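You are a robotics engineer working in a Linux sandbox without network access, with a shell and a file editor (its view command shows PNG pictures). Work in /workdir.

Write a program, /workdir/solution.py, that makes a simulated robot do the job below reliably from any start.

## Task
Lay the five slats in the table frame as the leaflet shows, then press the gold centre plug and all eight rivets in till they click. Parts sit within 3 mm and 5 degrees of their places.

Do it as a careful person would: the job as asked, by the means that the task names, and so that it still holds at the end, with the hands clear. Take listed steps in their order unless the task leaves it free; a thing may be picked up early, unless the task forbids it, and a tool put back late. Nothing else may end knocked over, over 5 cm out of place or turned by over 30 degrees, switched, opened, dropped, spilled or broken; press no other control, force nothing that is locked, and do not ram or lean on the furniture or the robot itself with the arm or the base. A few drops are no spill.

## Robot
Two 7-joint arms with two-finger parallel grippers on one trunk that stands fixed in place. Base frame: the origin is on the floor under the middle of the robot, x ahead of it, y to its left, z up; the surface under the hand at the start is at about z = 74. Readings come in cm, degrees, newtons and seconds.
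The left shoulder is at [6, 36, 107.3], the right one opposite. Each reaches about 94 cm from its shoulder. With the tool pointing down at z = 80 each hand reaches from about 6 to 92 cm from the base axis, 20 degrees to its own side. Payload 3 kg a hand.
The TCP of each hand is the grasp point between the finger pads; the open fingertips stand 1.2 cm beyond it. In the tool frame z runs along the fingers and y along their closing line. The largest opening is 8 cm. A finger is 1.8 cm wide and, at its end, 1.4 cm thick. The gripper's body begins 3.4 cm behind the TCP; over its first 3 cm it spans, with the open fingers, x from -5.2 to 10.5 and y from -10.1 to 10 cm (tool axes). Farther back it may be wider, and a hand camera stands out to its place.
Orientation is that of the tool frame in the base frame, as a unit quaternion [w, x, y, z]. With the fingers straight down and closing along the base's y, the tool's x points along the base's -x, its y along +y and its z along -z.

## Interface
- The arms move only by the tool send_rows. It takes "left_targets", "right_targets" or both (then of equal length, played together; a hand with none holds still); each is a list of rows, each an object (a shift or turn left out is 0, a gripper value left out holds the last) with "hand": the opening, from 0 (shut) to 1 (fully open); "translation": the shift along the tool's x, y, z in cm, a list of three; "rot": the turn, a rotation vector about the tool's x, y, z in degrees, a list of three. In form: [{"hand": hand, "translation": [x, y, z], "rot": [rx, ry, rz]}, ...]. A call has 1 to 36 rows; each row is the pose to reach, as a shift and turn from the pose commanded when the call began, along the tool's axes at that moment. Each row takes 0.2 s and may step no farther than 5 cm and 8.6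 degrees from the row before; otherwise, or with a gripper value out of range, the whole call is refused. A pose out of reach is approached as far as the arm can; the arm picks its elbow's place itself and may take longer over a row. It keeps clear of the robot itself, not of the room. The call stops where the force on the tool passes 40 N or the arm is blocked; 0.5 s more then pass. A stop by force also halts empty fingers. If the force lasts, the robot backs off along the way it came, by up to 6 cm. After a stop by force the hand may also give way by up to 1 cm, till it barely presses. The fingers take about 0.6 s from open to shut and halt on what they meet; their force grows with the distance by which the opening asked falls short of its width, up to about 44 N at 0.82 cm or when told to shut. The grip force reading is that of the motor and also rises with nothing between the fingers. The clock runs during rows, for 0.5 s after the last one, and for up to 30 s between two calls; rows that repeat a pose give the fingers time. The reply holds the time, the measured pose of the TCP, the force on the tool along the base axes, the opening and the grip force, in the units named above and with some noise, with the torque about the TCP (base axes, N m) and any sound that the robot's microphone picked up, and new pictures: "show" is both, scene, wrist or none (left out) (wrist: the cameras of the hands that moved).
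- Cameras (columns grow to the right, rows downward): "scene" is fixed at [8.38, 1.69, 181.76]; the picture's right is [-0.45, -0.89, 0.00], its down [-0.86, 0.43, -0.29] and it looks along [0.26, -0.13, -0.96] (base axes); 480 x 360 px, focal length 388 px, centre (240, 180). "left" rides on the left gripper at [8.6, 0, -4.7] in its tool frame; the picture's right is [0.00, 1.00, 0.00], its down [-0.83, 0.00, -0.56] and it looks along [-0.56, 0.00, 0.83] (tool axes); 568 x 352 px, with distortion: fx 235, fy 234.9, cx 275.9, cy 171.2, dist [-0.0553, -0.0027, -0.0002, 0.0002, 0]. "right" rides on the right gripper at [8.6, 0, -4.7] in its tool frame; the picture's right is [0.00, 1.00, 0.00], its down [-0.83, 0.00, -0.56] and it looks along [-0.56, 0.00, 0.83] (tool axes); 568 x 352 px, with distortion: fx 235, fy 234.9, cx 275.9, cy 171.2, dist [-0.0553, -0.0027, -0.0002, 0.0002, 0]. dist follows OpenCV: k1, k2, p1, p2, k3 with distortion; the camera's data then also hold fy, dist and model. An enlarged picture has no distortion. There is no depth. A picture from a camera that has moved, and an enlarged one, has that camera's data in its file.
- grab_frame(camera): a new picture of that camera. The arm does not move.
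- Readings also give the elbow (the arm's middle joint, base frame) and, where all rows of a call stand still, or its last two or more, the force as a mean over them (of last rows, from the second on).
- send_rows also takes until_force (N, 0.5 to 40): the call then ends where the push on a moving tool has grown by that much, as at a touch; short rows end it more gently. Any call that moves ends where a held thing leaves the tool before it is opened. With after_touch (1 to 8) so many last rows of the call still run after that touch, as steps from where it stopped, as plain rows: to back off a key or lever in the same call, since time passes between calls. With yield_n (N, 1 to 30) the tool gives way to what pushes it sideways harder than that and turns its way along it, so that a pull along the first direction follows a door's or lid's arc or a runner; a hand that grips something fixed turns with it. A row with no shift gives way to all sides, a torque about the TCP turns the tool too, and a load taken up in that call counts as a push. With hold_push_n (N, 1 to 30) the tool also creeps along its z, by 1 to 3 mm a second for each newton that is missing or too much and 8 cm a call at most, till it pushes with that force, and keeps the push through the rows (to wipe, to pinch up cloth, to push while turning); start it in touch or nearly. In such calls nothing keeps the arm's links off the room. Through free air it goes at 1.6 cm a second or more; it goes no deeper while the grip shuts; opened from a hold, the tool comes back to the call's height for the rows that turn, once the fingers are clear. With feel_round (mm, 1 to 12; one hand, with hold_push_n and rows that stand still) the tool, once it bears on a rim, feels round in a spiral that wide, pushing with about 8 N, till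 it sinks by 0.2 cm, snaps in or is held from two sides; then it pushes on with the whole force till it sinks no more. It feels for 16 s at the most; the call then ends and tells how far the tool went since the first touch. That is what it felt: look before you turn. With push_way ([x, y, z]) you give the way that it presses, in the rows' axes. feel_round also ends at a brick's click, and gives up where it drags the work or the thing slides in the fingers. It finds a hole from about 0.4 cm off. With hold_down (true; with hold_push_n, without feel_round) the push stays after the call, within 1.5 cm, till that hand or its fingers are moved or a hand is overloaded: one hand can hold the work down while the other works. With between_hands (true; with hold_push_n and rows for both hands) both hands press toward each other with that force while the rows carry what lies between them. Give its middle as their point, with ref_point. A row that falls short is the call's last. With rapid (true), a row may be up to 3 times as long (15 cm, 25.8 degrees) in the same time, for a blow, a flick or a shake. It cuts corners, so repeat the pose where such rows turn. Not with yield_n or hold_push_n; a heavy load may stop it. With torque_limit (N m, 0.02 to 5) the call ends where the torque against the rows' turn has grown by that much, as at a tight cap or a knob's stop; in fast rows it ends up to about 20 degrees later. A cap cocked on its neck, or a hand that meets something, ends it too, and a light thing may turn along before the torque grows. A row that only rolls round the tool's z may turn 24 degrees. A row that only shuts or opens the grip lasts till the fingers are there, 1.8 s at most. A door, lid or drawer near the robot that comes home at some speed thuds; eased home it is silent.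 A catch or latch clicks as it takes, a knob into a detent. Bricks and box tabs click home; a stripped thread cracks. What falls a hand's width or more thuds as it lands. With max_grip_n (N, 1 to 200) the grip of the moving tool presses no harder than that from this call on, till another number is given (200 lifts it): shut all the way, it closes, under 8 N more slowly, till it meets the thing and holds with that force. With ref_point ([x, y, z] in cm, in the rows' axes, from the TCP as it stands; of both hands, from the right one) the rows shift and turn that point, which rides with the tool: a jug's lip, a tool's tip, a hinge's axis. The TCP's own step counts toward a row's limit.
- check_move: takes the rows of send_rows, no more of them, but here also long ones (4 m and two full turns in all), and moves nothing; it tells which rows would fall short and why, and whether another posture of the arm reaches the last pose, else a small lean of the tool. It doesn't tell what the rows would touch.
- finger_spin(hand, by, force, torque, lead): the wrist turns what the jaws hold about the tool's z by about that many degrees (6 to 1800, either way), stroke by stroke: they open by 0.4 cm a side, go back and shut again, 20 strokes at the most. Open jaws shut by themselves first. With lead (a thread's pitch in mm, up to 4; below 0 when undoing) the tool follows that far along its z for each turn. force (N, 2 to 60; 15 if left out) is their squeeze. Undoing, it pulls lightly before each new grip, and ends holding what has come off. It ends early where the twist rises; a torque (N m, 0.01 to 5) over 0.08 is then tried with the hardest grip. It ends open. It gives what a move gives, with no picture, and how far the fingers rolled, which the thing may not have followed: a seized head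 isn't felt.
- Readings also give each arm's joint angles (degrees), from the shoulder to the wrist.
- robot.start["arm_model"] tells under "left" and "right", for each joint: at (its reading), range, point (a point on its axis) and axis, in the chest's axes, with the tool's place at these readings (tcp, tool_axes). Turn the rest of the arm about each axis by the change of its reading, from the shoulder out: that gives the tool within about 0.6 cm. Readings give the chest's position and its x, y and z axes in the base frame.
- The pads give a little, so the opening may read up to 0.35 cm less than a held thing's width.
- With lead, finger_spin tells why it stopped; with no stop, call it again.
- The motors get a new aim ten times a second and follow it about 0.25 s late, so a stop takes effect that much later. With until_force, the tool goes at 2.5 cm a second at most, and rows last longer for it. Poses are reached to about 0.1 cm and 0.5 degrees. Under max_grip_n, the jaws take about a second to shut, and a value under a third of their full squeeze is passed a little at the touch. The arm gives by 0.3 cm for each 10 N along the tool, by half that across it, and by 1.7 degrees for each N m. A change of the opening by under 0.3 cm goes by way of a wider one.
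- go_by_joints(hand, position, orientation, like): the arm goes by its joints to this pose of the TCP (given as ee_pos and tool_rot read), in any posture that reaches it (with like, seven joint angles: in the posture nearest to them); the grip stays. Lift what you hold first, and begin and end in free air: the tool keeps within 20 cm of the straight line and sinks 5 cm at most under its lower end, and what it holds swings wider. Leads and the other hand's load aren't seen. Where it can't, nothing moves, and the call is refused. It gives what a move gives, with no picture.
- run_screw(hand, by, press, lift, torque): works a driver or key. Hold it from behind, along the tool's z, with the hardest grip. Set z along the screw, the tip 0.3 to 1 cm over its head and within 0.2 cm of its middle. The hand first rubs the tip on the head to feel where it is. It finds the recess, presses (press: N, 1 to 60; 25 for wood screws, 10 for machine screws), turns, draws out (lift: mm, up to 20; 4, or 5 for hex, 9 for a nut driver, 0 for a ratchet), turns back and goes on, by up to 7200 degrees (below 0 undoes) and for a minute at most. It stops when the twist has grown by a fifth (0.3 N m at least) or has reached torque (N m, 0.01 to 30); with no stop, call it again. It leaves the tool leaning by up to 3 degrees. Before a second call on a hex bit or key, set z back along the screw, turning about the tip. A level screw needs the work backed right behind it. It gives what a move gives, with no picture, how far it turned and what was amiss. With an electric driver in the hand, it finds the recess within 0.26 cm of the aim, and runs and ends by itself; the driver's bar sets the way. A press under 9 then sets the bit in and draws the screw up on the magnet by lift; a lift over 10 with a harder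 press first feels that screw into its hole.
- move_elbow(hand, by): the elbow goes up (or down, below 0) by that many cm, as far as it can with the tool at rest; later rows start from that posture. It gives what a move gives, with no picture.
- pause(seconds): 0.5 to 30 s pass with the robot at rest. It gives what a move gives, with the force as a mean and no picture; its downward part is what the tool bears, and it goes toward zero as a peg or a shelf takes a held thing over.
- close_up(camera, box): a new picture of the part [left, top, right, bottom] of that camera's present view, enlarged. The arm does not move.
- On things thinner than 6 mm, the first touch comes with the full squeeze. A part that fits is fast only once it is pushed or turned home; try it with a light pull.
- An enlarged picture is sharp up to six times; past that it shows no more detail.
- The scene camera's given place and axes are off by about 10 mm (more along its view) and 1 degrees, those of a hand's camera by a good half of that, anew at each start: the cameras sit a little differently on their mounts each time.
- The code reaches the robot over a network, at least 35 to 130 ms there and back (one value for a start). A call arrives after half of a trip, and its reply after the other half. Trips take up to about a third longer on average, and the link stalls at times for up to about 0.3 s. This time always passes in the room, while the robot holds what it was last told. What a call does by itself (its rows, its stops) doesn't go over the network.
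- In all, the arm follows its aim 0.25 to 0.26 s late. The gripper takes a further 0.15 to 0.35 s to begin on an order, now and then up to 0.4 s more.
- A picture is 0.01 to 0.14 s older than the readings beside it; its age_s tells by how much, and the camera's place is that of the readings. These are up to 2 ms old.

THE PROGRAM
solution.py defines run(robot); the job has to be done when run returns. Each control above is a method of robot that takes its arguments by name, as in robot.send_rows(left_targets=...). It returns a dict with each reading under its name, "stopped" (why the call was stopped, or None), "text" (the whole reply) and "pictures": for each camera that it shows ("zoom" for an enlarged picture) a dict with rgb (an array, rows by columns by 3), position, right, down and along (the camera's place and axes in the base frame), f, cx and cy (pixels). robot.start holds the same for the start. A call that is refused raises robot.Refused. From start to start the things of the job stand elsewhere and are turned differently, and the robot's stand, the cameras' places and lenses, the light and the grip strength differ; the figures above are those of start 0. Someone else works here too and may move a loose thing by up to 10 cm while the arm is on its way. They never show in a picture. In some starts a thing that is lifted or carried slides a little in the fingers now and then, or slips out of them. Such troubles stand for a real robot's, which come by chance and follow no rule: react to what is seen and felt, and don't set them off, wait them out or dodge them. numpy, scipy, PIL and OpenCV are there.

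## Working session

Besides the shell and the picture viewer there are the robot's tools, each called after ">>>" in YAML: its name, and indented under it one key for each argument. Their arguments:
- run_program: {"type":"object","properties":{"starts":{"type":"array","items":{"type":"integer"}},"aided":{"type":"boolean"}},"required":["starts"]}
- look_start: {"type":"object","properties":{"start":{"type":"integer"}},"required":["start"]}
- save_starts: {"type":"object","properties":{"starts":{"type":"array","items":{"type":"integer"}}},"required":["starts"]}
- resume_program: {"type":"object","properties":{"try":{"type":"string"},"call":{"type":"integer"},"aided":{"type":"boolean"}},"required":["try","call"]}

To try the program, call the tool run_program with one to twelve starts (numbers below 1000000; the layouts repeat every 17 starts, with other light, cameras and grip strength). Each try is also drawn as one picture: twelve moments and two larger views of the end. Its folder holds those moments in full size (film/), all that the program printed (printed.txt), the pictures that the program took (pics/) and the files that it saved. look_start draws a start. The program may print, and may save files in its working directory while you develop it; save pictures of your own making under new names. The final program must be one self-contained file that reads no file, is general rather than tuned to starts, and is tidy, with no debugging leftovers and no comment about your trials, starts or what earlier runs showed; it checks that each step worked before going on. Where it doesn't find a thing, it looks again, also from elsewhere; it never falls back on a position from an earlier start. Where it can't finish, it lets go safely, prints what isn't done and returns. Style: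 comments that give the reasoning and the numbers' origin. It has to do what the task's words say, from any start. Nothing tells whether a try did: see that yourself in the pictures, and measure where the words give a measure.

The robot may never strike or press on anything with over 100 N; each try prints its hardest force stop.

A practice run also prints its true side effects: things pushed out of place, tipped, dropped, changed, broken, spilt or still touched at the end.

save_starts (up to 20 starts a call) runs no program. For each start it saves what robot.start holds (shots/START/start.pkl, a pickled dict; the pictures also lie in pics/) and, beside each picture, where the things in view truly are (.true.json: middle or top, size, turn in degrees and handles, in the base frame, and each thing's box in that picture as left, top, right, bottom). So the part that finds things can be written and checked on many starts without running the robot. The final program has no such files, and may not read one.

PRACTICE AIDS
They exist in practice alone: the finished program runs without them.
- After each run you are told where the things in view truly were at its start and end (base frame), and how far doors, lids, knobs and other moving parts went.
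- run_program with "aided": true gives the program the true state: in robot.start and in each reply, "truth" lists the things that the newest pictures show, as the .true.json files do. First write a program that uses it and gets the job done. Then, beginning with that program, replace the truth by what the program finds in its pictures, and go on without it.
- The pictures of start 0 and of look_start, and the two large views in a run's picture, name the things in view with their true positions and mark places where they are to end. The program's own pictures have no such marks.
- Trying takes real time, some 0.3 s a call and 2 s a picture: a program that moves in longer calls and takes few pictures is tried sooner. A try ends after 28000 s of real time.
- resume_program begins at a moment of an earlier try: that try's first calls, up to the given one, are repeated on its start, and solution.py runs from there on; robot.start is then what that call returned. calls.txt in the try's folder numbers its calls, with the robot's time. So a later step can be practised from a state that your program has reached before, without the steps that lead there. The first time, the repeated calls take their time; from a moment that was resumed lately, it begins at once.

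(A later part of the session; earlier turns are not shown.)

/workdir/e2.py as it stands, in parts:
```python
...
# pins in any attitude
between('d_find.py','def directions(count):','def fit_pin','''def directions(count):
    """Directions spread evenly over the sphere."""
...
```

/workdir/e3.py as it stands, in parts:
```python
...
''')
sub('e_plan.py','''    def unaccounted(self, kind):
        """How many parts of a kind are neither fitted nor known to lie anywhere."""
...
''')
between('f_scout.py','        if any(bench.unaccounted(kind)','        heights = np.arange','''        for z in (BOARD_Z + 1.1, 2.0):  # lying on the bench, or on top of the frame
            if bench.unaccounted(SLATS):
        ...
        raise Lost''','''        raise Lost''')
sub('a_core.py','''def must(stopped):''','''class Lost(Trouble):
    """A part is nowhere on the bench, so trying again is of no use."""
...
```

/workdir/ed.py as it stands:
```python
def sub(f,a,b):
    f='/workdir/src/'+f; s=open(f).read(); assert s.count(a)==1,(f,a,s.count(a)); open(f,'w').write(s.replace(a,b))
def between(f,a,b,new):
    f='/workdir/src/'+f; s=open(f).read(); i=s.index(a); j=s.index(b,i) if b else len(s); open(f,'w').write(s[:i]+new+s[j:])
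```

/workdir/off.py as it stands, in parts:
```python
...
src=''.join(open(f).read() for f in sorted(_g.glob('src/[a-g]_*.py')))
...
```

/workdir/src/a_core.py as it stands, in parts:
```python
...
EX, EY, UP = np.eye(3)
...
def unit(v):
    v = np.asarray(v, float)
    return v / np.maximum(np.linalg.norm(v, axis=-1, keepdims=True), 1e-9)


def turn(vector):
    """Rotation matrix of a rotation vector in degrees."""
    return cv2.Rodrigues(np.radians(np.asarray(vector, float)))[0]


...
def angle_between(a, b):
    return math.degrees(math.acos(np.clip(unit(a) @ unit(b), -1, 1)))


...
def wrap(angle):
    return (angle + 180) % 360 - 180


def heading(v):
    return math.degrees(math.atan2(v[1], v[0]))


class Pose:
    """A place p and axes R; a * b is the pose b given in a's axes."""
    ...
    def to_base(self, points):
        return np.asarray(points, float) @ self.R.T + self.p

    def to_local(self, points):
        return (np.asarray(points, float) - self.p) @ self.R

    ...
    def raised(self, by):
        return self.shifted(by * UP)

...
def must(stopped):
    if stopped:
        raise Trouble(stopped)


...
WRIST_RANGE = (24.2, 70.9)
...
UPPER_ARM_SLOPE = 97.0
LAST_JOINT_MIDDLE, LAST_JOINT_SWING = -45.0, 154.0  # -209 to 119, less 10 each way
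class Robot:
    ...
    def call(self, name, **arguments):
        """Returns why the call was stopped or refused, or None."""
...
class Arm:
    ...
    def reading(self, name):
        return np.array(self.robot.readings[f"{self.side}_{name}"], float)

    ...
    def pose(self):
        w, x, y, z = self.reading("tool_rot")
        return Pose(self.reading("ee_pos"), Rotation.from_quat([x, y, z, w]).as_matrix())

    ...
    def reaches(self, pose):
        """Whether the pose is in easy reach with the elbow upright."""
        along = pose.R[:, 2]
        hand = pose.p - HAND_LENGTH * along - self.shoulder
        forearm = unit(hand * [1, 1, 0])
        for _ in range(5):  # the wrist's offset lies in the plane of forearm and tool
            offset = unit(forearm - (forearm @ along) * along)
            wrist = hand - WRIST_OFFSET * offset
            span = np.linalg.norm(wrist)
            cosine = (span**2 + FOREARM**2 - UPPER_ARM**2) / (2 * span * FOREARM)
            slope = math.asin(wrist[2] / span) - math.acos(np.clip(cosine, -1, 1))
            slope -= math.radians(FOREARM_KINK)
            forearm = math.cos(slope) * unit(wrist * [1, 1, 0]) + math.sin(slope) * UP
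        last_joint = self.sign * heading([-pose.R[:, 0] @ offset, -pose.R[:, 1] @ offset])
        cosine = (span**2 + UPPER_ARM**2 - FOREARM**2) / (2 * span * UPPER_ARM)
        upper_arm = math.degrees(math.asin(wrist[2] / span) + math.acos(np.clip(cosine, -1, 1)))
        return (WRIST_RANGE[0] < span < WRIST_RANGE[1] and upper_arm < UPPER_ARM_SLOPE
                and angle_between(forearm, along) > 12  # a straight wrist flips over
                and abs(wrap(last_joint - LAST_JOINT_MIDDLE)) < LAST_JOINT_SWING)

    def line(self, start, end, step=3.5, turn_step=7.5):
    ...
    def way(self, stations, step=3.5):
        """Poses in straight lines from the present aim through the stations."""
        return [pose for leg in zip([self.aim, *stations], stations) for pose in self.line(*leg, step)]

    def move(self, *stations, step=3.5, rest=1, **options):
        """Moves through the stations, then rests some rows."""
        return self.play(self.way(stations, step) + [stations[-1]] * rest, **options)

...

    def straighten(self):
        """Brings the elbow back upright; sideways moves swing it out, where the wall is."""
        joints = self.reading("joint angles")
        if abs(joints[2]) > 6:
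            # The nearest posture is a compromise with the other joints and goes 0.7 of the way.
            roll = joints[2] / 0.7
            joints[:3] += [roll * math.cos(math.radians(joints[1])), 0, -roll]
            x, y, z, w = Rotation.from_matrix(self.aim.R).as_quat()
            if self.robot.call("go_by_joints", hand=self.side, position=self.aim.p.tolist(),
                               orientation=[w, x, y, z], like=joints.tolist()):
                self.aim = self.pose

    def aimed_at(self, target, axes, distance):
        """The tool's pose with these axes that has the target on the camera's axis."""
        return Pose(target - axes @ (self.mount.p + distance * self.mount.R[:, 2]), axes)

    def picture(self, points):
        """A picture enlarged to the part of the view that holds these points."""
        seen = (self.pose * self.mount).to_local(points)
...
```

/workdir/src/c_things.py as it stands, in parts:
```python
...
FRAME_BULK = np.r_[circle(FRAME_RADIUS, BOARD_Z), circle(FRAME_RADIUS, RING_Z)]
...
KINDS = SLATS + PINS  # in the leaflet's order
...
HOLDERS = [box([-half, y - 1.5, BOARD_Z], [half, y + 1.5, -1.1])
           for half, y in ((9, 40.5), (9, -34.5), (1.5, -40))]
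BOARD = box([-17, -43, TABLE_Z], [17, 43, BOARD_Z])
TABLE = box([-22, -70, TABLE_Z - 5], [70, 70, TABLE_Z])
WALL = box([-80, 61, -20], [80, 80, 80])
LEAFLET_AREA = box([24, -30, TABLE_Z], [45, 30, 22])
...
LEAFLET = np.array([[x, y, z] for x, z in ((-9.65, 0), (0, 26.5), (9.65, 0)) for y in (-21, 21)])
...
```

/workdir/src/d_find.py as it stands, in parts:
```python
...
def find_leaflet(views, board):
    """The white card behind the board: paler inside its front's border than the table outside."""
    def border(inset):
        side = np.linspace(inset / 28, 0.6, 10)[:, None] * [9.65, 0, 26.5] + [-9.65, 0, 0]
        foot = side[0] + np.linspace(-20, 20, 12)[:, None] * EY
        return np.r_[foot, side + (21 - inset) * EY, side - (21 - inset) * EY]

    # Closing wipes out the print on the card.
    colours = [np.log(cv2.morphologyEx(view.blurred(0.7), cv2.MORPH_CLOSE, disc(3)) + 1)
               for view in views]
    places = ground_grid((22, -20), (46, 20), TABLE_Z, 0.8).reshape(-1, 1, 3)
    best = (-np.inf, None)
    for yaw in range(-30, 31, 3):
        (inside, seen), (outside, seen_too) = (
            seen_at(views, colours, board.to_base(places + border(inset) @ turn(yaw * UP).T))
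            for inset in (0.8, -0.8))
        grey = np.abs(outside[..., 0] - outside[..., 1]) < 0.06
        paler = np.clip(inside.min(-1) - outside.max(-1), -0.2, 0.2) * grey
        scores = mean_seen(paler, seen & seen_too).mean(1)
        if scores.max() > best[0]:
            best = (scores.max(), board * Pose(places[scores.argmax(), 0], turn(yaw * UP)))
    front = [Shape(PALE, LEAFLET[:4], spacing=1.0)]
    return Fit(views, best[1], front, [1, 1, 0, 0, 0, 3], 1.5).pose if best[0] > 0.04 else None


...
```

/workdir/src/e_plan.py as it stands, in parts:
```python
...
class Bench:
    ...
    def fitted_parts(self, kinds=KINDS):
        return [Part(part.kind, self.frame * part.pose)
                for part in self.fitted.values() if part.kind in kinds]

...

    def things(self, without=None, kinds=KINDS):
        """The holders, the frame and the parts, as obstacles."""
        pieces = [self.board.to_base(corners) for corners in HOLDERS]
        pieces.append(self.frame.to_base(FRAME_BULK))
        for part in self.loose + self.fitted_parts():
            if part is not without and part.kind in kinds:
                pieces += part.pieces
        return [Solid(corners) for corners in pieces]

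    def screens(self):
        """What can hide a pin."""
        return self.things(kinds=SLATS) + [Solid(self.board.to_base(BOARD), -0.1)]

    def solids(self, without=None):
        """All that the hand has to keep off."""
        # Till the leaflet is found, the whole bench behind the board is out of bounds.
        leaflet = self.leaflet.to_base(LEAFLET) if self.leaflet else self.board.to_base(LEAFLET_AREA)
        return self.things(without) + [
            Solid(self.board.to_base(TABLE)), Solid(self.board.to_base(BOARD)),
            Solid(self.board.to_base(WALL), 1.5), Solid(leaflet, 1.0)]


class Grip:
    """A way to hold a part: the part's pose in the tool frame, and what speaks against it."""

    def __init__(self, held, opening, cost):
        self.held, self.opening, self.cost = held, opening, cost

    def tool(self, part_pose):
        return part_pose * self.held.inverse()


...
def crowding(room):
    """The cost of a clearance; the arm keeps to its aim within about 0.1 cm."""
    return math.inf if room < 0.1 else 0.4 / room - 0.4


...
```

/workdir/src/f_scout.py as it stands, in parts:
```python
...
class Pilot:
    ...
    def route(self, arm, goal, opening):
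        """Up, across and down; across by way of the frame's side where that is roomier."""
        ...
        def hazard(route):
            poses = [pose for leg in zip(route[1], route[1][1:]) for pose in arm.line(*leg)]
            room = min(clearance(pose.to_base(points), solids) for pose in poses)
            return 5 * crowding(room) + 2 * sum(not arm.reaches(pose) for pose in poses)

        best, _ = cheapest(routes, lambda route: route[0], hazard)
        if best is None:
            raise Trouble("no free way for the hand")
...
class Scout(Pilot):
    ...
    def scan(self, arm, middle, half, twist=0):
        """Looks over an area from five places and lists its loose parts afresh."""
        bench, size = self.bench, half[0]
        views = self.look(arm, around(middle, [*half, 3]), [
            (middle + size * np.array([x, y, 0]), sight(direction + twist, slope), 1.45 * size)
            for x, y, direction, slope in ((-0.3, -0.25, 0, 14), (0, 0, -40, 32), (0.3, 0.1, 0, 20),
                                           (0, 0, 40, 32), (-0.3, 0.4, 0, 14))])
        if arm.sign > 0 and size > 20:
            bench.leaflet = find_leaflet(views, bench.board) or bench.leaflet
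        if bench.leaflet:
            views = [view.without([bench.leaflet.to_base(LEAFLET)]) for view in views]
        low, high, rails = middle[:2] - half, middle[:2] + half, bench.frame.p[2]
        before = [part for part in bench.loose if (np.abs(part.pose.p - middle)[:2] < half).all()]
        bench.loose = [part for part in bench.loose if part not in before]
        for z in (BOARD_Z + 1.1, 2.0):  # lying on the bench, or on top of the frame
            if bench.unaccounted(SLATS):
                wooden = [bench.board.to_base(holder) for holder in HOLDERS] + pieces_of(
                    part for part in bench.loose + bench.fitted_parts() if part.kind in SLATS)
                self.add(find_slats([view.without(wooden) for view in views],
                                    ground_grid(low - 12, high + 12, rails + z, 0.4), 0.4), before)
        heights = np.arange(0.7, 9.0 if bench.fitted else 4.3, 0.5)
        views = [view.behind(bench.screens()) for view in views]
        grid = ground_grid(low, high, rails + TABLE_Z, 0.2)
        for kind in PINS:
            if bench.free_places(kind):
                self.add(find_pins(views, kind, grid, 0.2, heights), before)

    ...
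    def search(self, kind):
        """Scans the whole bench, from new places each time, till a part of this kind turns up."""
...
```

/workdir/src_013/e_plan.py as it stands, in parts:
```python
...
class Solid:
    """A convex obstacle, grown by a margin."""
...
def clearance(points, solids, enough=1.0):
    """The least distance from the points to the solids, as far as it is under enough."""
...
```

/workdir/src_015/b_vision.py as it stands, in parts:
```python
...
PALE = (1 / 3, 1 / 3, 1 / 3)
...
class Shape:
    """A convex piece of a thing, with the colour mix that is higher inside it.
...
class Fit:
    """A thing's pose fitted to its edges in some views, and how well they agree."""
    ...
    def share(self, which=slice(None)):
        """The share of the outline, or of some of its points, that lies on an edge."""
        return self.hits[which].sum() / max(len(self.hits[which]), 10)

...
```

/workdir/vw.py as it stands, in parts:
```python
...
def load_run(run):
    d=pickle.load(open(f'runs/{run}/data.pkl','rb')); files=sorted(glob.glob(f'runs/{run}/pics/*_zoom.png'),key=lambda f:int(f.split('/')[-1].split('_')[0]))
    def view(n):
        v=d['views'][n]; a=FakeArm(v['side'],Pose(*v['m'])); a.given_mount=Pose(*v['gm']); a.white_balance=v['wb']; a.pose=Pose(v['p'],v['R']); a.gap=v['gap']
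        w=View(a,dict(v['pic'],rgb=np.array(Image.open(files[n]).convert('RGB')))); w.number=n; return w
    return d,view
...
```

```bash
cd /workdir && cat src/z_dev.py fi.py ed.py lg.sh off.py vw.py
```

```text
# ======== development logging (not part of the solution)
import sys, pickle, time, traceback
_out = sys.stdout
sys.stdout = open('log.txt', 'w', buffering=1)
np.set_printoptions(precision=2, suppress=True, linewidth=220)
_views, _depth, _state = [], [0], {}
def _fmt(x):
    if isinstance(x, Pose): return 'P%s y%.1f l%.1f' % (x.p, heading(x.R[:, 0]), min(angle_between(x.R[:, 2], UP), angle_between(x.R[:, 2], -UP)))
    if isinstance(x, Part): return '<%s %s q%.2f f%d>' % (x.kind.name, _fmt(x.pose), x.quality, x.failures)
    if isinstance(x, Place): return 'Place%s' % x.pose.p
    if isinstance(x, Arm): return x.side
    if isinstance(x, View): return 'v%d' % x.number
    if isinstance(x, Grip): return 'Grip(%s open %.1f c%.1f)' % (_fmt(x.held), x.opening, x.cost)
    if isinstance(x, (SlatKind, PinKind)): return x.name
    if isinstance(x, np.ndarray): return str(x) if x.size < 7 else 'arr'
    if isinstance(x, (list, tuple)): return '[' + ', '.join(map(_fmt, x)) + ']' if len(x) < 16 else '[..]'
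    if isinstance(x, float): return '%.2f' % x
    if callable(x) or isinstance(x, Solid): return '.'
    return str(x)[:60]
def _log(*a): print(' ' * _depth[0] + ' '.join(map(str, a)))
def _trace(cls, name, after=None):
    f = getattr(cls, name)
    def g(self, *a, **k):
        _log('>', name, *map(_fmt, a)); _depth[0] += 1; t = time.process_time()
        try: r = f(self, *a, **k)
        except Trouble as e: _log('!!', name, e); raise
        finally: _depth[0] -= 1
        if r is not None or after: _log('<', name, _fmt(r), after(self, *a) if after else '', 'cpu %.1f' % (time.process_time() - t))
        return r
    setattr(cls, name, g)
for _n in 'find_bench search fetch measure find_frame_again choose_grip pick hover lay_slat set_pin find_hole press fit_next set_down recover inspect shove resting_pose is_home'.split():
    if hasattr(Builder, _n): _trace(Builder, _n)
_trace(Builder, 'scan', lambda s, *a: _fmt(s.bench.leaflet) + ''.join('\n      ' + _fmt(p) for p in s.bench.loose))
_trace(Builder, 'calibrate_camera', lambda s, arm: _fmt(s.bench.frame) + ' wb %s' % arm.white_balance)
_trace(Builder, 'track_frame', lambda s, *a: _fmt(s.bench.frame))
_trace(Builder, 'measure_held', lambda s, arm, *a: _fmt(arm.held.pose) + ' axis %s' % (57.3 * arm.held.pose.R[:2, 2]))
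_call = Robot.call
def _logged_call(self, name, **k):
    n = len(self.sounds); r = _call(self, name, **k)
    side = k.get('hand') or ('left' if 'left_targets' in k else 'right'); arm = getattr(self, side)
    _state['calls'] = _state.get('calls', 0) + 1
    _log('. t%.0f' % self.readings['t'], '' if name == 'send_rows' else name, 'HEARD %s' % self.sounds[n:] if self.sounds[n:] else '', side[0], len(k.get(side + '_targets', [])), arm.pose.p, 'y%.0f l%.0f' % (arm.yaw_and_lean(arm.pose)[0], lean_of(arm.pose)),
         'F', arm.reading('wrist_force').round(1), 'gap %.2f' % arm.gap, 'el', arm.reading('elbow').round(), 'q', arm.reading('joint angles').round().astype(int), 'uf%s' % k['until_force'] if 'until_force' in k else '', 'STOP ' + r if r else '')
    return r
Robot.call = _logged_call
_view_init = View.__init__
def _logged_view(self, arm, picture):
    _view_init(self, arm, picture); self.number = len(_views)
    ok, png = cv2.imencode('.png', picture['rgb'])
    _views.append(dict(side=arm.side, p=arm.pose.p, R=arm.pose.R, gm=(arm.given_mount.p, arm.given_mount.R), m=(arm.mount.p, arm.mount.R), wb=arm.white_balance, gap=arm.gap,
                       pic={k: v for k, v in picture.items() if k != 'rgb'}))
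    _log('# picture', self.number, 'f%.0f' % self.f)
View.__init__ = _logged_view
_fits = []
_fit_init = Fit.__init__
def _logged_fit(self, views, pose, shapes, leeway, reach):
    _fit_init(self, views, pose, shapes, leeway, reach)
    who = sys._getframe(1).f_code.co_name
    if who == 'measure_held': _state['n'] = _state.get('n', 0) + 1
    if who not in ('fit_head', '<listcomp>', 'fit_slat') or sys._getframe(2).f_code.co_name in ('pick', 'measure', 'inspect'):
        d = pose.inverse() * self.pose
        _log('~ fit', len(_fits), who, _fmt(views), 'n', len(self.points), 'share %.2f %.2f' % (self.share(), self.evenness()), 'd', d.p, turn_vector(d.R))
        _fits.append(dict(views=[v.number for v in views], pose=(self.pose.p, self.pose.R), points=self.points.astype(np.float32), hits=self.hits, counts=[len(e.points) for e in self.edges]))
Fit.__init__ = _logged_fit
_run = run
def run(robot):
    try: _run(robot)
    except Exception: traceback.print_exc(file=sys.stdout); traceback.print_exc(file=_out)
    pickle.dump(dict(views=_views, fits=_fits), open('data.pkl', 'wb'))
    lines = open('log.txt').read().splitlines()
    for l in lines:
        if l.startswith(('trying', 'gave', 'not done', 'done')): print(l.replace('; the commanded pose is now the measured one', '')[:120], file=_out)
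    print('pictures', len(_views), 'calls', _state.get('calls'), 'snaps', sum("'snap'" in l for l in lines), 'other sounds', [l.split('HEARD')[1].split(']')[0] for l in lines if 'HEARD' in l and "['snap']" not in l], file=_out)

# ---- practice only: drop parts on purpose on the way, to exercise the recovery
_hover = Builder.hover
def _dropping_hover(self, arm, height, area):
    if 'rng' not in _state: _state['rng'] = np.random.default_rng(int(abs(self.robot.controls.start['left_ee_pos'][0] * 1000))); _state['dropped'] = set()
    rng = _state['rng']; key = len(self.bench.fitted)
    if key not in _state['dropped'] and arm.holds(arm.held.kind):
        _state['dropped'].add(key)
        goal, _ = self.delivery(arm, arm.held, self.bench.solids())
        if goal and rng.random() < (P_SLAT if arm.held.kind in SLATS else P_PIN):
            tool = Pose(self.bench.frame.to_base(goal[2].pose.p) + height * UP, goal[1].R) * arm.held.pose.inverse()
            first, *stations = self.route(arm, tool, None)
            arm.move(first, rest=0)
            way = arm.way(stations, step=2.0); k = max(1, int(len(way) * rng.uniform(*SPAN)))
            arm.straighten(); arm.play(way[:k]); at = self.bench.frame.to_local(arm.pose.p)
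            print('trying: DROP', arm.held.kind.name, at.round(1))
            arm.play((way[k:] + way[-1:] * 3)[:3], arm.gap + 0.6); arm.fingers(0, rows=4)
    return _hover(self, arm, height, area)
Builder.hover = _dropping_hover
P_SLAT, P_PIN, SPAN = 0.4, 0.6, (0.0, 1.0)
def sub(f,a,b):
    f='/workdir/src/'+f; s=open(f).read(); assert s.count(a)==1,(f,a,s.count(a)); open(f,'w').write(s.replace(a,b))
def between(f,a,b,new):
    f='/workdir/src/'+f; s=open(f).read(); i=s.index(a); j=s.index(b,i) if b else len(s); open(f,'w').write(s[:i]+new+s[j:])
#!/bin/bash
# lg.sh RUN : short log; lg.sh RUN a b : full lines a..b
f=/workdir/runs/$1/log.txt
if [ -z "$2" ]; then grep -n 'trying\|gave\|not done\|STOP.*\(left the\|blocked\)\|Error\|> fit_next' $f | cut -c1-120 | sed 's/ F \[.*STOP/ STOP/'
else sed -n "$2,$3p" $f | sed -e 's/ el \[.*q \[[^]]*\]//' -e 's/; the commanded.*//' -e 's/stopped in row \([0-9]*\) ([a-z]* hand)/r\1/' -e 's/  */ /g' | grep -v '^ *# pic\|> track_frame\|> measure_held\|> choose_grip\|^ <[a-z ]* P\[' | cut -c1-${W:-150}; fi
"""offline harness: fake arms on saved views"""
from dv import *
import glob as _g
src=''.join(open(f).read() for f in sorted(_g.glob('src/[a-g]_*.py')))
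exec(compile(src,'src','exec'),globals())
class FakeArm:
    def __init__(s,side,mount):
        s.side=side; s.mount=s.given_mount=mount; s.white_balance=np.ones(3,np.float32); s.sign=1 if side=='left' else -1
def views_of(d):
    arms={}; out=[]
    for v in d['views']:
        a=arms.setdefault(v['side'],FakeArm(v['side'],Pose(v['mp'],v['mR'])))
        a.pose=Pose(v['p'],v['R']); a.gap=v['gap']
        w=View(a,v['pic']); w.tag=v['tag']; w.truth=v['truth']; out.append(w)
    return arms,out
def truth(d,key): return [t for t in d['truth'] if key in t['name']]
def draw(view,items,k=1,edges=None,mask=False):
    im=np.clip(view.rgb,0,255).astype(np.uint8).copy()
    if mask: im[view.free==0]//=2
    im=cv2.resize(im,None,fx=k,fy=k,interpolation=cv2.INTER_CUBIC)
    for pose,shapes in items:
        P,N,S=outline(view,pose,shapes); u=(view.project(pose.to_base(P))+.5)*k-.5
        for a in u: cv2.circle(im,(int(round(a[0])),int(round(a[1]))),0,(0,255,255),-1)
    if edges is not None:
        for a in (edges.pixels[edges.found]+.5)*k-.5: cv2.circle(im,(int(round(a[0])),int(round(a[1]))),0,(255,0,0),-1)
    return im
def calibrated(s):
    cal=pickle.load(open('my/cal.pkl','rb')); d=load(s); arms,V=views_of(d)
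    for side,a in arms.items():
        c=cal[s,side]; a.mount=Pose(*c[:2]); a.F=Pose(*c[2:])
        v=[v for v in V if v.arm is a and v.tag=='cal'][0]
        G=a.F.to_base(ground_grid([-10,-10],[10,10],BOARD_Z,.5)); u=v.project(G); px=sample(v.rgb,u)[v.sees(u)]
        g=px[:,1]/(px[:,0]+1); m=np.median(px[g>np.percentile(g,70)],0); a.white_balance=(np.array([.86,1,.88])*m[1]/m).astype(np.float32)
    for v in V: v.rgb=v.rgb*v.arm.white_balance
    return d,arms,V
"""vw.py RUN out cols items...   item: v12 (view) or f7 (fit overlay)"""
import sys,pickle,glob
from off import *
from PIL import Image
def load_run(run):
    d=pickle.load(open(f'runs/{run}/data.pkl','rb')); files=sorted(glob.glob(f'runs/{run}/pics/*_zoom.png'),key=lambda f:int(f.split('/')[-1].split('_')[0]))
    def view(n):
        v=d['views'][n]; a=FakeArm(v['side'],Pose(*v['m'])); a.given_mount=Pose(*v['gm']); a.white_balance=v['wb']; a.pose=Pose(v['p'],v['R']); a.gap=v['gap']
        w=View(a,dict(v['pic'],rgb=np.array(Image.open(files[n]).convert('RGB')))); w.number=n; return w
    return d,view
if __name__=='__main__':
    d,view=load_run(sys.argv[1]); ims=[]
    for it in sys.argv[4:]:
        n=int(it[1:])
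        if it[0]=='v': ims.append(np.clip(view(n).rgb,0,255).astype(np.uint8))
        else:
            f=d['fits'][n]; at=0
            for k,c in zip(f['views'],f['counts']):
                v=view(k); im=np.clip(v.rgb,0,255).astype(np.uint8).copy()
                for u,h in zip(v.project(Pose(*f['pose']).to_base(f['points'][at:at+c])),f['hits'][at:at+c]): cv2.circle(im,(int(round(u[0])),int(round(u[1]))),1,(0,255,255) if h else (255,0,0),-1)
                at+=c; ims.append(im)
    sheet(ims,int(sys.argv[3]),sys.argv[2])
```

```bash
cd /workdir && cp -r src src_016 && cat > t28.py <<'EOF'
import re,glob,numpy as np
for f in sorted(glob.glob('runs/01[3-6]_*/log.txt')):
    prev=None
    for i,l in enumerate(open(f)):
        m=re.search(r'\. t(\d+) (\w*) .*?([lr]) (\d+) \[(.*?)\] y(-?\d+) l(\d+).* el \[(.*?)\] q \[(.*?)\]',l)
        if not m: continue
        q=np.array(m.group(9).split(),float)
        if m.group(2)=='go_by_joints' and prev is not None and prev[0]==m.group(3) and np.abs(q-prev[1]).max()>28:
            print(f[5:-8],i+1,m.group(3),m.group(5),'y',m.group(6),'l',m.group(7),prev[1].astype(int),'->',q.astype(int))
        prev=(m.group(3),q)
EOF
python3 t28.py; cat t21.py
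```

```text
015_start1 1460 r  55.23  -4.2  102.51 y 29 l 36 [115   7 -79 139  20   5 -10] -> [ 38   1  -7 139 -14   4  16]
015_start13 771 r  50.9  -19.01  86.39 y -15 l 25 [-96 -20 121 152  -9  -1  53] -> [ 81  18 -60 151 -28   0  69]
015_start13 940 r  53.38 -17.59  86.42 y 33 l 29 [-13  15  37 141  64  11 -75] -> [ 31  13  -8 140  76  20 -81]
015_start5 587 r  83.64 -66.33  87.01 y 62 l 28 [-45  67  36  58 -12  46 -88] -> [ -32   62   12   57   18   47 -100]
015_start6 595 r 55.82 -2.87 86.48 y -8 l 25 [ 99  48 -59 125  55  20  13] -> [ 76  29 -40 129  -5  11  55]
015_start9 1076 r 55.17 12.47 86.45 y 2 l 31 [ -12   81   81  106 -116   80   95] -> [ 40  34   6 106 -59  27  93]
016_start8 1619 l  44.03  -4.92 109.05 y -30 l 25 [102  41 -77  88  34 107  -7] -> [41 17  5 90  2 97 17]
016_start8 1650 l 40.17  3.01 86.54 y -43 l 49 [-42 -60 105 150 150  40 -95] -> [ 120   26  -68  146  163   25 -138]
016_start8 1652 l 46.25 15.96 86.45 y 3 l 31 [ 80  35 -60 124  40  77  -4] -> [ 22  18   0 126  14  65  16]
016_start8 1752 l 45.42 18.26 86.46 y -14 l 35 [ 43  18 -26 129  29  68 -17] -> [ 12  16   4 129  20  65 -11]
016_start8 1860 l 40.5   3.36 86.5  y -72 l 34 [  69   10  -21  144  108   17 -128] -> [  40   10    8  143  108   13 -130]
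"""offline: lying pin anywhere, one hole left"""
from off import *
import time,sys
from multiprocessing import Pool
class C:
    def __init__(s,st): s.start=st
def scene(s):
    b=Builder(C(pickle.load(open(f'shots/{s}/start.pkl','rb')))); fp,fR,lp,lR,parts=pickle.load(open(f'my/scene{s}.pkl','rb'))
    b.bench=Bench(Pose(fp,fR)); b.bench.leaflet=Pose(lp,lR); b.active=b.robot.left
    b.bench.loose=[Part([k for k in KINDS if k.name==n][0],Pose(p,R)) for n,p,R in parts]
    return b
def lying(kind,board,x,y,yaw):
    R=turn(yaw*UP)@turn((79 if kind is RIVET else 71.5)*EY)
    ground=BOARD_Z if abs(x)<16 and abs(y)<42 else TABLE_Z
    return Part(kind,Pose(board.to_base([x,y,ground-(kind.corners@R[2]).min()]),R))
def desc(b,part,ch):
    arm,g=ch; t=g.tool(part.pose)
    return '%s pitch %.0f lean %.0f yaw %.0f'%(arm.side[0],np.degrees(np.arctan2(-g.held.R[0,2],-g.held.R[2,2])),lean_of(t),arm.yaw_and_lean(t)[0])
def case(n):
    rng=np.random.default_rng(n); s=[0,1,2,4,5,6,8,9,10,11,12,13,15,16][n%14]; b=scene(s); B=b.bench; B.loose=[]
    kind=PLUG if n%5==0 else RIVET
    free=[p for p in PLACES if p.kind is kind][rng.integers(8 if kind is RIVET else 1)]
    for p in PLACES:
        if p is not free and (kind is RIVET or p.kind in SLATS): B.fitted[p]=Part(p.kind,p.pose)
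    while 1:
        part=lying(kind,B.board,rng.uniform(-16,16),rng.uniform(-45,45),rng.uniform(0,360))
        if clearance(part.pose.to_base(kind.corners),B.things()+[Solid(B.board.to_base(BOARD),-.05)])>0.0: break
    B.loose=[part]; out='%d s%d %s hole %s at %s h%.0f:'%(n,s,kind.name,free.pose.p[:2].tolist(),B.board.to_local(part.pose.p)[:2].round().tolist(),heading(part.pose.R[:,2])); t0=time.time()
    for k in range(3):
        b.troubles=k
        ch=b.choose_grip(part,list(pin_grips(part)),True)
        if ch: out+=' DIRECT '+desc(b,part,ch); break
        ch=b.choose_grip(part,rough_grips(part),False)
        if not ch: out+=' NOGRIP'; break
        arm,g=ch; B.loose=[]; arm.held=Part(kind,g.held); arm.taken=part; b.active=arm
        part.pose=b.resting_pose(arm); arm.held=None; B.loose=[part]
        out+=' rough(%.0f)->%s h%.0f'%(angle_between(g.tool(part.pose).R[:,1],part.pose.R[:,2]),B.board.to_local(part.pose.p)[:2].round().tolist(),heading(part.pose.R[:,2]))
    return out+' t%.0f'%(time.time()-t0)
if __name__=='__main__':
    with Pool(int(sys.argv[3])) as p:
        for o in p.imap(case,range(int(sys.argv[1]),int(sys.argv[2]))): print(o,flush=True)
```

```bash
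cd /workdir && grep '\. t' runs/016_start8/log.txt | head -0; sed -n 1595,1660p runs/016_start8/log.txt | grep '\. t\|^ *> \(pick\|hover\)' | sed -e 's/ F \[[^]]*\]//' -e 's/  */ /g' | cut -c1-170; echo; sed -n 755,775p runs/015_start13/log.txt | grep '\. t\|^ *> \(pick\|hover\)' | sed -e 's/ F \[[^]]*\]//' -e 's/  */ /g' | cut -c1-170; echo;  sed -n 1440,1462p runs/015_start1/log.txt | grep '\. t\|^ *> \(pick\|hover\)' | sed -e 's/ F \[[^]]*\]//' -e 's/  */ /g' | cut -c1-170
```

```text
 . t1725 l 5 [54.38 23.1 79.45] y3 l28 gap 1.21 el [ 30. 32. 129.] q [ 8 33 5 115 6 60 12] 
 > hover left 4.70 [1.50, 2.50, 1.50]
 . t1727 l 4 [54.4 23.07 86.52] y3 l28 gap 1.21 el [ 26. 33. 133.] q [ 8 24 5 115 6 68 12] 
 . t1732 l 20 [45.44 9.87 86.46] y-43 l50 gap 1.20 el [ 17. 30. 137.] q [ 18 9 14 145 164 24 -174] 
 . t1733 go_by_joints l 0 [45.45 9.82 86.5 ] y-43 l50 gap 1.20 el [ 16. 29. 137.] q [ 36 8 -2 146 162 25 -170] 
 . t1736 l 6 [40.26 3.03 85.64] y-43 l50 gap 1.20 el [ 3. 16. 133.] q [ 120 30 -67 146 164 28 -136] 
 . t1737 l 3 [40.29 3.04 86.44] y-43 l50 gap 1.20 el [ 3. 17. 133.] q [ 122 29 -69 146 163 27 -137] 
 . t1737 go_by_joints l 0 [40.29 3.04 86.44] y-43 l50 gap 1.20 el [ 3. 17. 133.] q [ 122 29 -69 146 163 27 -137] STOP refused: it found no way there; nothing moved
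 . t1742 l 15 [ 43.91 -4.97 109.13] y-30 l25 gap 1.20 el [ 9. 13. 130.] q [102 41 -77 88 34 107 -7] 
 . t1746 go_by_joints l 0 [ 44.03 -4.92 109.05] y-30 l25 gap 1.20 el [ 19. 24. 135.] q [41 17 5 90 2 97 17] 
 . t1750 l 15 [ 37. -13.14 106.07] y45 l0 gap 1.20 el [ 12. 26. 138.] q [ 52 6 6 112 0 62 103] 
 > hover left 4.70 [1.50, 2.50, 1.50]
 . t1753 l 7 [ 44.24 4.86 104.58] y7 l21 gap 1.20 el [ 6. 37. 140.] q [ 45 -16 -6 147 -1 27 46] 
 . t1754 go_by_joints l 0 [ 44.35 4.89 104.52] y7 l21 gap 1.20 el [ 6. 36. 140.] q [ 38 -16 1 147 4 27 43] 
 . t1755 l 5 [ 43.89 6.81 103.52] y-17 l34 gap 1.20 el [ 5. 38. 140.] q [ 45 -18 -7 158 6 6 15] 
 . t1756 go_by_joints l 0 [ 43.9 6.84 103.52] y-17 l34 gap 1.20 el [ 5. 38. 140.] q [ 43 -18 -4 158 10 6 12] 
 . t1761 l 13 [40.2 2.98 85.63] y-43 l49 gap 1.20 el [-10. 11. 120.] q [-42 -61 107 150 151 40 -95] 
 . t1763 l 3 [40.2 3.02 86.49] y-43 l49 gap 1.20 el [-10. 11. 121.] q [-42 -60 105 150 150 40 -95] 
 . t1770 go_by_joints HEARD ['pop'] l 0 [40.17 3.01 86.54] y-43 l49 gap 1.20 el [ 4. 18. 134.] q [ 120 26 -68 146 163 25 -138] 
 . t1775 l 20 [46.23 15.98 86.46] y3 l31 gap 1.20 el [ 17. 16. 131.] q [ 80 35 -60 124 40 77 -4] 
 . t1778 go_by_joints l 0 [46.25 15.96 86.45] y3 l31 gap 1.20 el [ 22. 29. 135.] q [ 22 18 0 126 14 65 16] 
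 . t1780 l 9 [46.44 23. 78.84] y3 l31 gap 1.20 el [ 26. 30. 132.] q [ 18 26 -3 129 12 56 8] 
 . t1783 l 16 [46.54 23.03 77.44] y3 l31 gap 1.18 el [ 27. 30. 131.] q [ 17 28 -2 128 12 54 8] uf3 STOP stopped in row 13 (left hand): the force on the tool changed by as
 . t1785 l 4 [46.49 23.09 77.45] y3 l31 gap 2.08 el [ 27. 30. 132.] q [ 17 28 -2 128 12 54 8] 
 . t1787 l 6 [46.46 23.05 79.96] y3 l31 gap 2.08 el [ 26. 30. 133.] q [ 17 24 -3 129 12 57 8] 
 . t1788 l 2 [46.46 23.11 86.43] y3 l31 gap 2.08 el [ 22. 32. 135.] q [ 17 15 -3 130 10 64 10] 
 . t1790 l 7 [45.01 6.49 99.97] y-16 l25 gap 7.96 el [ 17. 29. 137.] q [ 28 9 7 116 6 80 17] 
 . t1791 go_by_joints l 0 [44.98 6.46 99.89] y-17 l26 gap 7.96 el [ 17. 28. 137.] q [ 36 9 -1 115 6 80 16] 

 . t585 r 3 [ 50.81 -18.9 83.53] y-15 l25 gap 1.23 el [ 16. -21. 134.] q [-104 -24 130 152 -9 -5 55] 
 . t587 r 3 [ 50.91 -18.94 83.51] y-15 l25 gap 1.23 el [ 17. -20. 134.] q [-104 -24 130 152 -9 -5 55] 
 . t590 r 13 [ 50.94 -18.89 82.28] y-15 l25 gap 1.23 el [ 18. -20. 133.] q [-107 -26 133 151 -9 -7 55] uf4 
 . t591 r 1 [ 50.94 -18.89 82.17] y-15 l25 gap 1.23 el [ 17. -20. 133.] q [-108 -26 133 151 -9 -7 56] 
 . t593 r 9 [ 50.92 -19.04 81.54] y-15 l25 gap 1.23 el [ 18. -20. 133.] q [-109 -27 135 151 -9 -8 56] uf4 
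 . t595 r 4 [ 50.92 -19.05 81.54] y-15 l25 gap 2.15 el [ 18. -20. 133.] q [-109 -27 135 151 -9 -8 56] 
 . t597 r 6 [ 50.97 -19.04 84.03] y-15 l25 gap 2.15 el [ 16. -21. 135.] q [-103 -23 129 152 -9 -4 54] 
 . t598 r 1 [ 50.94 -18.97 86.3 ] y-15 l25 gap 2.15 el [ 15. -22. 136.] q [-96 -20 121 152 -9 -1 53] 
 . t604 go_by_joints r 0 [ 50.9 -19.01 86.39] y-15 l25 gap 2.15 el [ 15. -24. 136.] q [ 81 18 -60 151 -28 0 69] 
 . t606 r 8 [ 51.18 -18.98 84.45] y0 l0 gap 0.00 el [ 19. -28. 136.] q [ 40 14 -18 141 10 26 14] 
 . t607 r 3 [ 51.18 -19.01 83.06] y0 l0 gap 0.00 el [ 20. -28. 135.] q [ 40 16 -17 140 12 24 12] 
 . t611 HEARD ['snap'] r 22 [ 51.13 -18.95 82.06] y0 l0 gap 0.00 el [ 21. -27. 135.] q [ 39 18 -16 140 13 23 12] uf6 STOP stopped in row 16 (right hand): the force on the
 . t612 r 2 [ 51.26 -19. 82.53] y0 l0 gap 0.00 el [ 21. -27. 135.] q [ 39 17 -17 140 12 24 12] 

 . t1694 r 3 [55.21 -4.25 83.68] y29 l35 gap 1.21 el [ 28. -27. 130.] q [ 12 34 31 132 45 -27 -44] 
 . t1697 r 13 [55.21 -4.22 82.46] y29 l35 gap 1.21 el [ 29. -27. 129.] q [ 11 36 32 132 44 -28 -43] uf4 
 . t1698 r 1 [55.24 -4.28 82.37] y29 l35 gap 1.21 el [ 29. -27. 129.] q [ 11 36 32 132 43 -29 -43] 
 . t1700 r 11 [55.2 -4.3 81.54] y29 l35 gap 1.21 el [ 30. -27. 128.] q [ 11 38 32 132 42 -30 -43] uf4 
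 . t1702 r 4 [55.27 -4.23 81.52] y29 l35 gap 2.09 el [ 30. -27. 128.] q [ 11 38 32 131 42 -30 -43] 
 . t1704 r 6 [55.23 -4.23 84.01] y29 l35 gap 2.09 el [ 28. -27. 130.] q [ 12 33 31 133 45 -26 -44] 
 . t1706 r 7 [ 55.2 -4.18 102.5 ] y29 l35 gap 2.09 el [ 11. -28. 138.] q [115 7 -79 139 20 5 -10] 
 . t1710 go_by_joints r 0 [ 55.23 -4.2 102.51] y29 l36 gap 2.09 el [ 14. -31. 139.] q [ 38 1 -7 139 -14 4 16] 
 . t1714 r 17 [55.77 -3.88 84.47] y0 l0 gap 0.01 el [ 24. -23. 132.] q [ 37 27 -4 118 3 35 31] 
 . t1715 r 3 [55.77 -3.95 83.12] y0 l0 gap 0.01 el [ 24. -23. 131.] q [ 37 28 -4 118 3 34 31] 
```

```bash
cd /workdir && (timeout 550 python3 t21.py 0 40 2 > my/t21_before.txt; grep -c DIRECT my/t21_before.txt; grep -c rough my/t21_before.txt; grep -c NOGRIP my/t21_before.txt; wc -l my/t21_before.txt)
```

```text
39
11
0
40 my/t21_before.txt
```

```bash
cd /workdir && cat > e4.py <<'EOF'
from ed import *
# --- 6: wrist
sub('a_core.py','''        return (WRIST_RANGE[0] < span < WRIST_RANGE[1] and upper_arm < UPPER_ARM_SLOPE
                and angle_between(forearm, along) > 12  # a straight wrist flips over
                and abs(wrap(last_joint - LAST_JOINT_MIDDLE)) < LAST_JOINT_SWING)
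''','''        # Straight, or bent upward, the wrist flips over and takes the whole arm with it.
        below = unit(forearm[2] * forearm - UP) * np.sign(math.cos(slope))
        return (WRIST_RANGE[0] < span < WRIST_RANGE[1] and upper_arm < UPPER_ARM_SLOPE
                and angle_between(forearm, along) > 14 and along @ below > -0.05
                and abs(wrap(last_joint - LAST_JOINT_MIDDLE)) < LAST_JOINT_SWING)
''')
between('a_core.py','    def straighten(self):','    def aimed_at(','''    def straighten(self):
        """Brings the elbow back upright; sideways moves swing it out, where the wall is."""
        start, roll = self.aim, self.reading("joint angles")[2]
        if abs(roll) < 6:
            return
        if abs(roll) > 30:  # on so long a way the hand may sink by 5 cm
            must(self.move(start.raised(8), rest=0))
        joints = self.reading("joint angles")
        # The nearest posture is a compromise with the other joints and goes 0.7 of the way.
        joints[:3] += joints[2] / 0.7 * np.array([math.cos(math.radians(joints[1])), 0, -1])
        x, y, z, w = Rotation.from_matrix(self.aim.R).as_quat()
        if self.robot.call("go_by_joints", hand=self.side, position=self.aim.p.tolist(),
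                           orientation=[w, x, y, z], like=joints.tolist()):
            self.aim = self.pose
        if abs(roll) > 30:
            must(self.move(start, rest=0))

''')
# --- 1: leaflet
sub('d_find.py','''    front = [Shape(PALE, LEAFLET[:4], spacing=1.0)]
    return Fit(views, best[1], front, [1, 1, 0, 0, 0, 3], 1.5).pose if best[0] > 0.04 else None
''','''    fit = Fit(views, best[1], [Shape(PALE, LEAFLET[:4], spacing=1.0)], [1, 1, 0, 0, 0, 3], 1.5)
    # The card scores 0.035 to 0.09, by the light.
    return fit.pose if best[0] > 0.015 and fit.share() > 0.25 else None
''')
sub('f_scout.py','''        if arm.sign > 0 and size > 20:
            bench.leaflet = find_leaflet(views, bench.board) or bench.leaflet
''','''        if size > 20 and (arm.sign > 0 or not bench.leaflet):  # the left camera sees its front best
            bench.leaflet = find_leaflet(views, bench.board) or bench.leaflet
''')
between('e_plan.py','    def things(self','class Grip:','''    def things(self, without=None, kinds=KINDS):
        """What stands on the bench, and the wall beside it, as obstacles."""
        pieces = [self.board.to_base(corners) for corners in HOLDERS]
        pieces.append(self.frame.to_base(FRAME_BULK))
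        for part in self.loose + self.fitted_parts():
            if part is not without and part.kind in kinds:
                pieces += part.pieces
        # Till the leaflet is found, the whole bench behind the board is out of bounds.
        leaflet = self.leaflet.to_base(LEAFLET) if self.leaflet else self.board.to_base(LEAFLET_AREA)
        return [*map(Solid, pieces), Solid(leaflet, 1.0), Solid(self.board.to_base(WALL), 1.5)]

    def screens(self):
        """What can hide a pin."""
        return self.things(kinds=SLATS) + [Solid(self.board.to_base(BOARD), -0.1)]

    def solids(self, without=None):
        """All that the hand has to keep off."""
        return self.things(without) + [Solid(self.board.to_base(level)) for level in (TABLE, BOARD)]


''')
sub('f_scout.py','''            room = min(clearance(pose.to_base(points), solids) for pose in poses)
            return 5 * crowding(room) + 2 * sum(not arm.reaches(pose) for pose in poses)
''','''            room = min(clearance(pose.to_base(points), solids) for pose in poses)
            # A hand that starts too near something may leave, if it gets no nearer.
            room += max(0.0, 0.3 - clearance(route[1][0].to_base(points), solids))
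            return 5 * crowding(room) + 2 * sum(not arm.reaches(pose) for pose in poses)
''')
EOF
python3 e4.py && cat t27.py && (timeout 550 python3 t21.py 0 40 2 > my/t21_after.txt; grep -c DIRECT my/t21_after.txt; grep -c rough my/t21_after.txt; grep -c NOGRIP my/t21_after.txt; grep -v 'DIRECT' my/t21_after.txt my/t21_before.txt; grep 'rough.*rough' my/t21_after.txt)
```

```text
from vw import *
import re,sys,inspect,off
def num(s): return np.array([float(x) for x in s.split()])
src_=src[src.index('def find_leaflet'):src.index('SLAT_LEEWAY =')].replace("    front = [Shape","    print('  score %.3f'%best[0],board.to_local(best[1].p),'%.0f'%heading(best[1].R[:,0]),end=' ')\n    front = [Shape")
exec(src_)
for run in sys.argv[1:]:
    d,view=load_run(run); L=open(f'runs/{run}/log.txt').read().splitlines()
    m=re.search(r'P\[(.*?)\] y(\S+)',[l for l in L if '< calibrate_camera' in l][0]); F=Pose(num(m[1]),turn(float(m[2])*UP))
    print(run,end='')
    for vs in (range(6,11),range(16,21),[*range(6,11),*range(16,21)]):
        r=find_leaflet([view(n) for n in vs],F)
    print(r and F.to_local(r.p))
40
15
0
my/t21_before.txt:18 s5 rivet hole [-5.2, -11.0] at [7.0, -20.0] h30: rough(11)->[0.0, -23.0] h180 rough(100)->[0.0, -23.0] h180 rough(100)->[0.0, -23.0] h180 t10
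9 s11 rivet hole [-5.2, -5.499999999999999] at [-6.0, 18.0] h108: rough(88)->[0.0, 23.0] h-132 rough(88)->[0.0, 26.0] h3 DIRECT l pitch 30 lean 49 yaw 3 t15
38 s12 rivet hole [5.2, 5.5] at [-8.0, 20.0] h-132: rough(88)->[0.0, 23.0] h-147 rough(84)->[-0.0, 26.0] h3 DIRECT l pitch 40 lean 39 yaw 3 t13
```

```bash
cd /workdir && cat > t27.py <<'EOF'
from vw import *
import re,sys,inspect,off
def num(s): return np.array([float(x) for x in s.split()])
src_=src[src.index('def find_leaflet'):src.index('SLAT_LEEWAY =')].replace("    # The card scores","    print('  score %.3f share %.2f n %d'%(best[0],fit.share(),len(fit.hits)),board.to_local(fit.pose.p)[:2].round(1),'%.0f'%heading(fit.pose.R[:,0]),end=' ')\n    # The card")
exec(src_)
for run in sys.argv[1:]:
    d,view=load_run(run); L=open(f'runs/{run}/log.txt').read().splitlines()
    m=re.search(r'P\[(.*?)\] y(\S+)',[l for l in L if '< calibrate_camera' in l][0]); F=Pose(num(m[1]),turn(float(m[2])*UP))
    print(run,end='')
    for vs in (range(6,11),range(16,21)):
        r=find_leaflet([view(n) for n in vs],F)
    print()
EOF
ls runs | grep '^01[56]' | tr '\n' ' '; python3 t27.py $(ls runs | grep '^01[56]_start')
```

```text
015_start0 015_start1 015_start13 015_start3 015_start5 015_start6 015_start7 015_start9 016_start10 016_start11 016_start12 016_start8 015_start0  score 0.076 share 0.53 n 223 [31.7  6.1] 6   score 0.074 share 0.63 n 187 [31.9  6.1] 5 
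015_start1  score 0.089 share 0.56 n 235 [32.9 -0.3] -4   score 0.081 share 0.49 n 193 [32.6 -0.3] -4 
015_start13  score 0.090 share 0.51 n 244 [32.7 10.2] 11   score 0.090 share 0.62 n 183 [33.1 10.2] 11 
015_start3  score 0.049 share 0.53 n 162 [29.4 -5.7] 1   score 0.061 share 0.62 n 264 [29.4 -5.8] 1 
015_start5  score 0.062 share 0.60 n 193 [33.6 -4.9] 11   score 0.090 share 0.44 n 235 [33.4 -5. ] 11 
015_start6  score 0.052 share 0.58 n 213 [32.  -0.9] 3   score 0.054 share 0.68 n 193 [32.2 -0.8] 3 
015_start7  score 0.064 share 0.58 n 208 [31.7  6.4] 2   score 0.048 share 0.57 n 191 [31.9  6.5] 2 
015_start9  score 0.059 share 0.43 n 221 [30.4  0.8] -0   score 0.048 share 0.42 n 216 [30.   0.6] -1 
016_start10  score 0.038 share 0.45 n 214 [32.6 -0.7] 1   score 0.091 share 0.56 n 220 [32.7 -0.7] 2 
016_start11  score 0.040 share 0.64 n 211 [31.4  1.4] -4   score 0.047 share 0.57 n 202 [31.5  1.6] -2 
016_start12  score 0.048 share 0.61 n 206 [29.9  3.4] 1   score 0.046 share 0.67 n 209 [29.7  3.3] 1 
016_start8  score 0.089 share 0.57 n 218 [32.3  1.5] -3   score 0.058 share 0.68 n 211 [32.2  1.5] -4 
```

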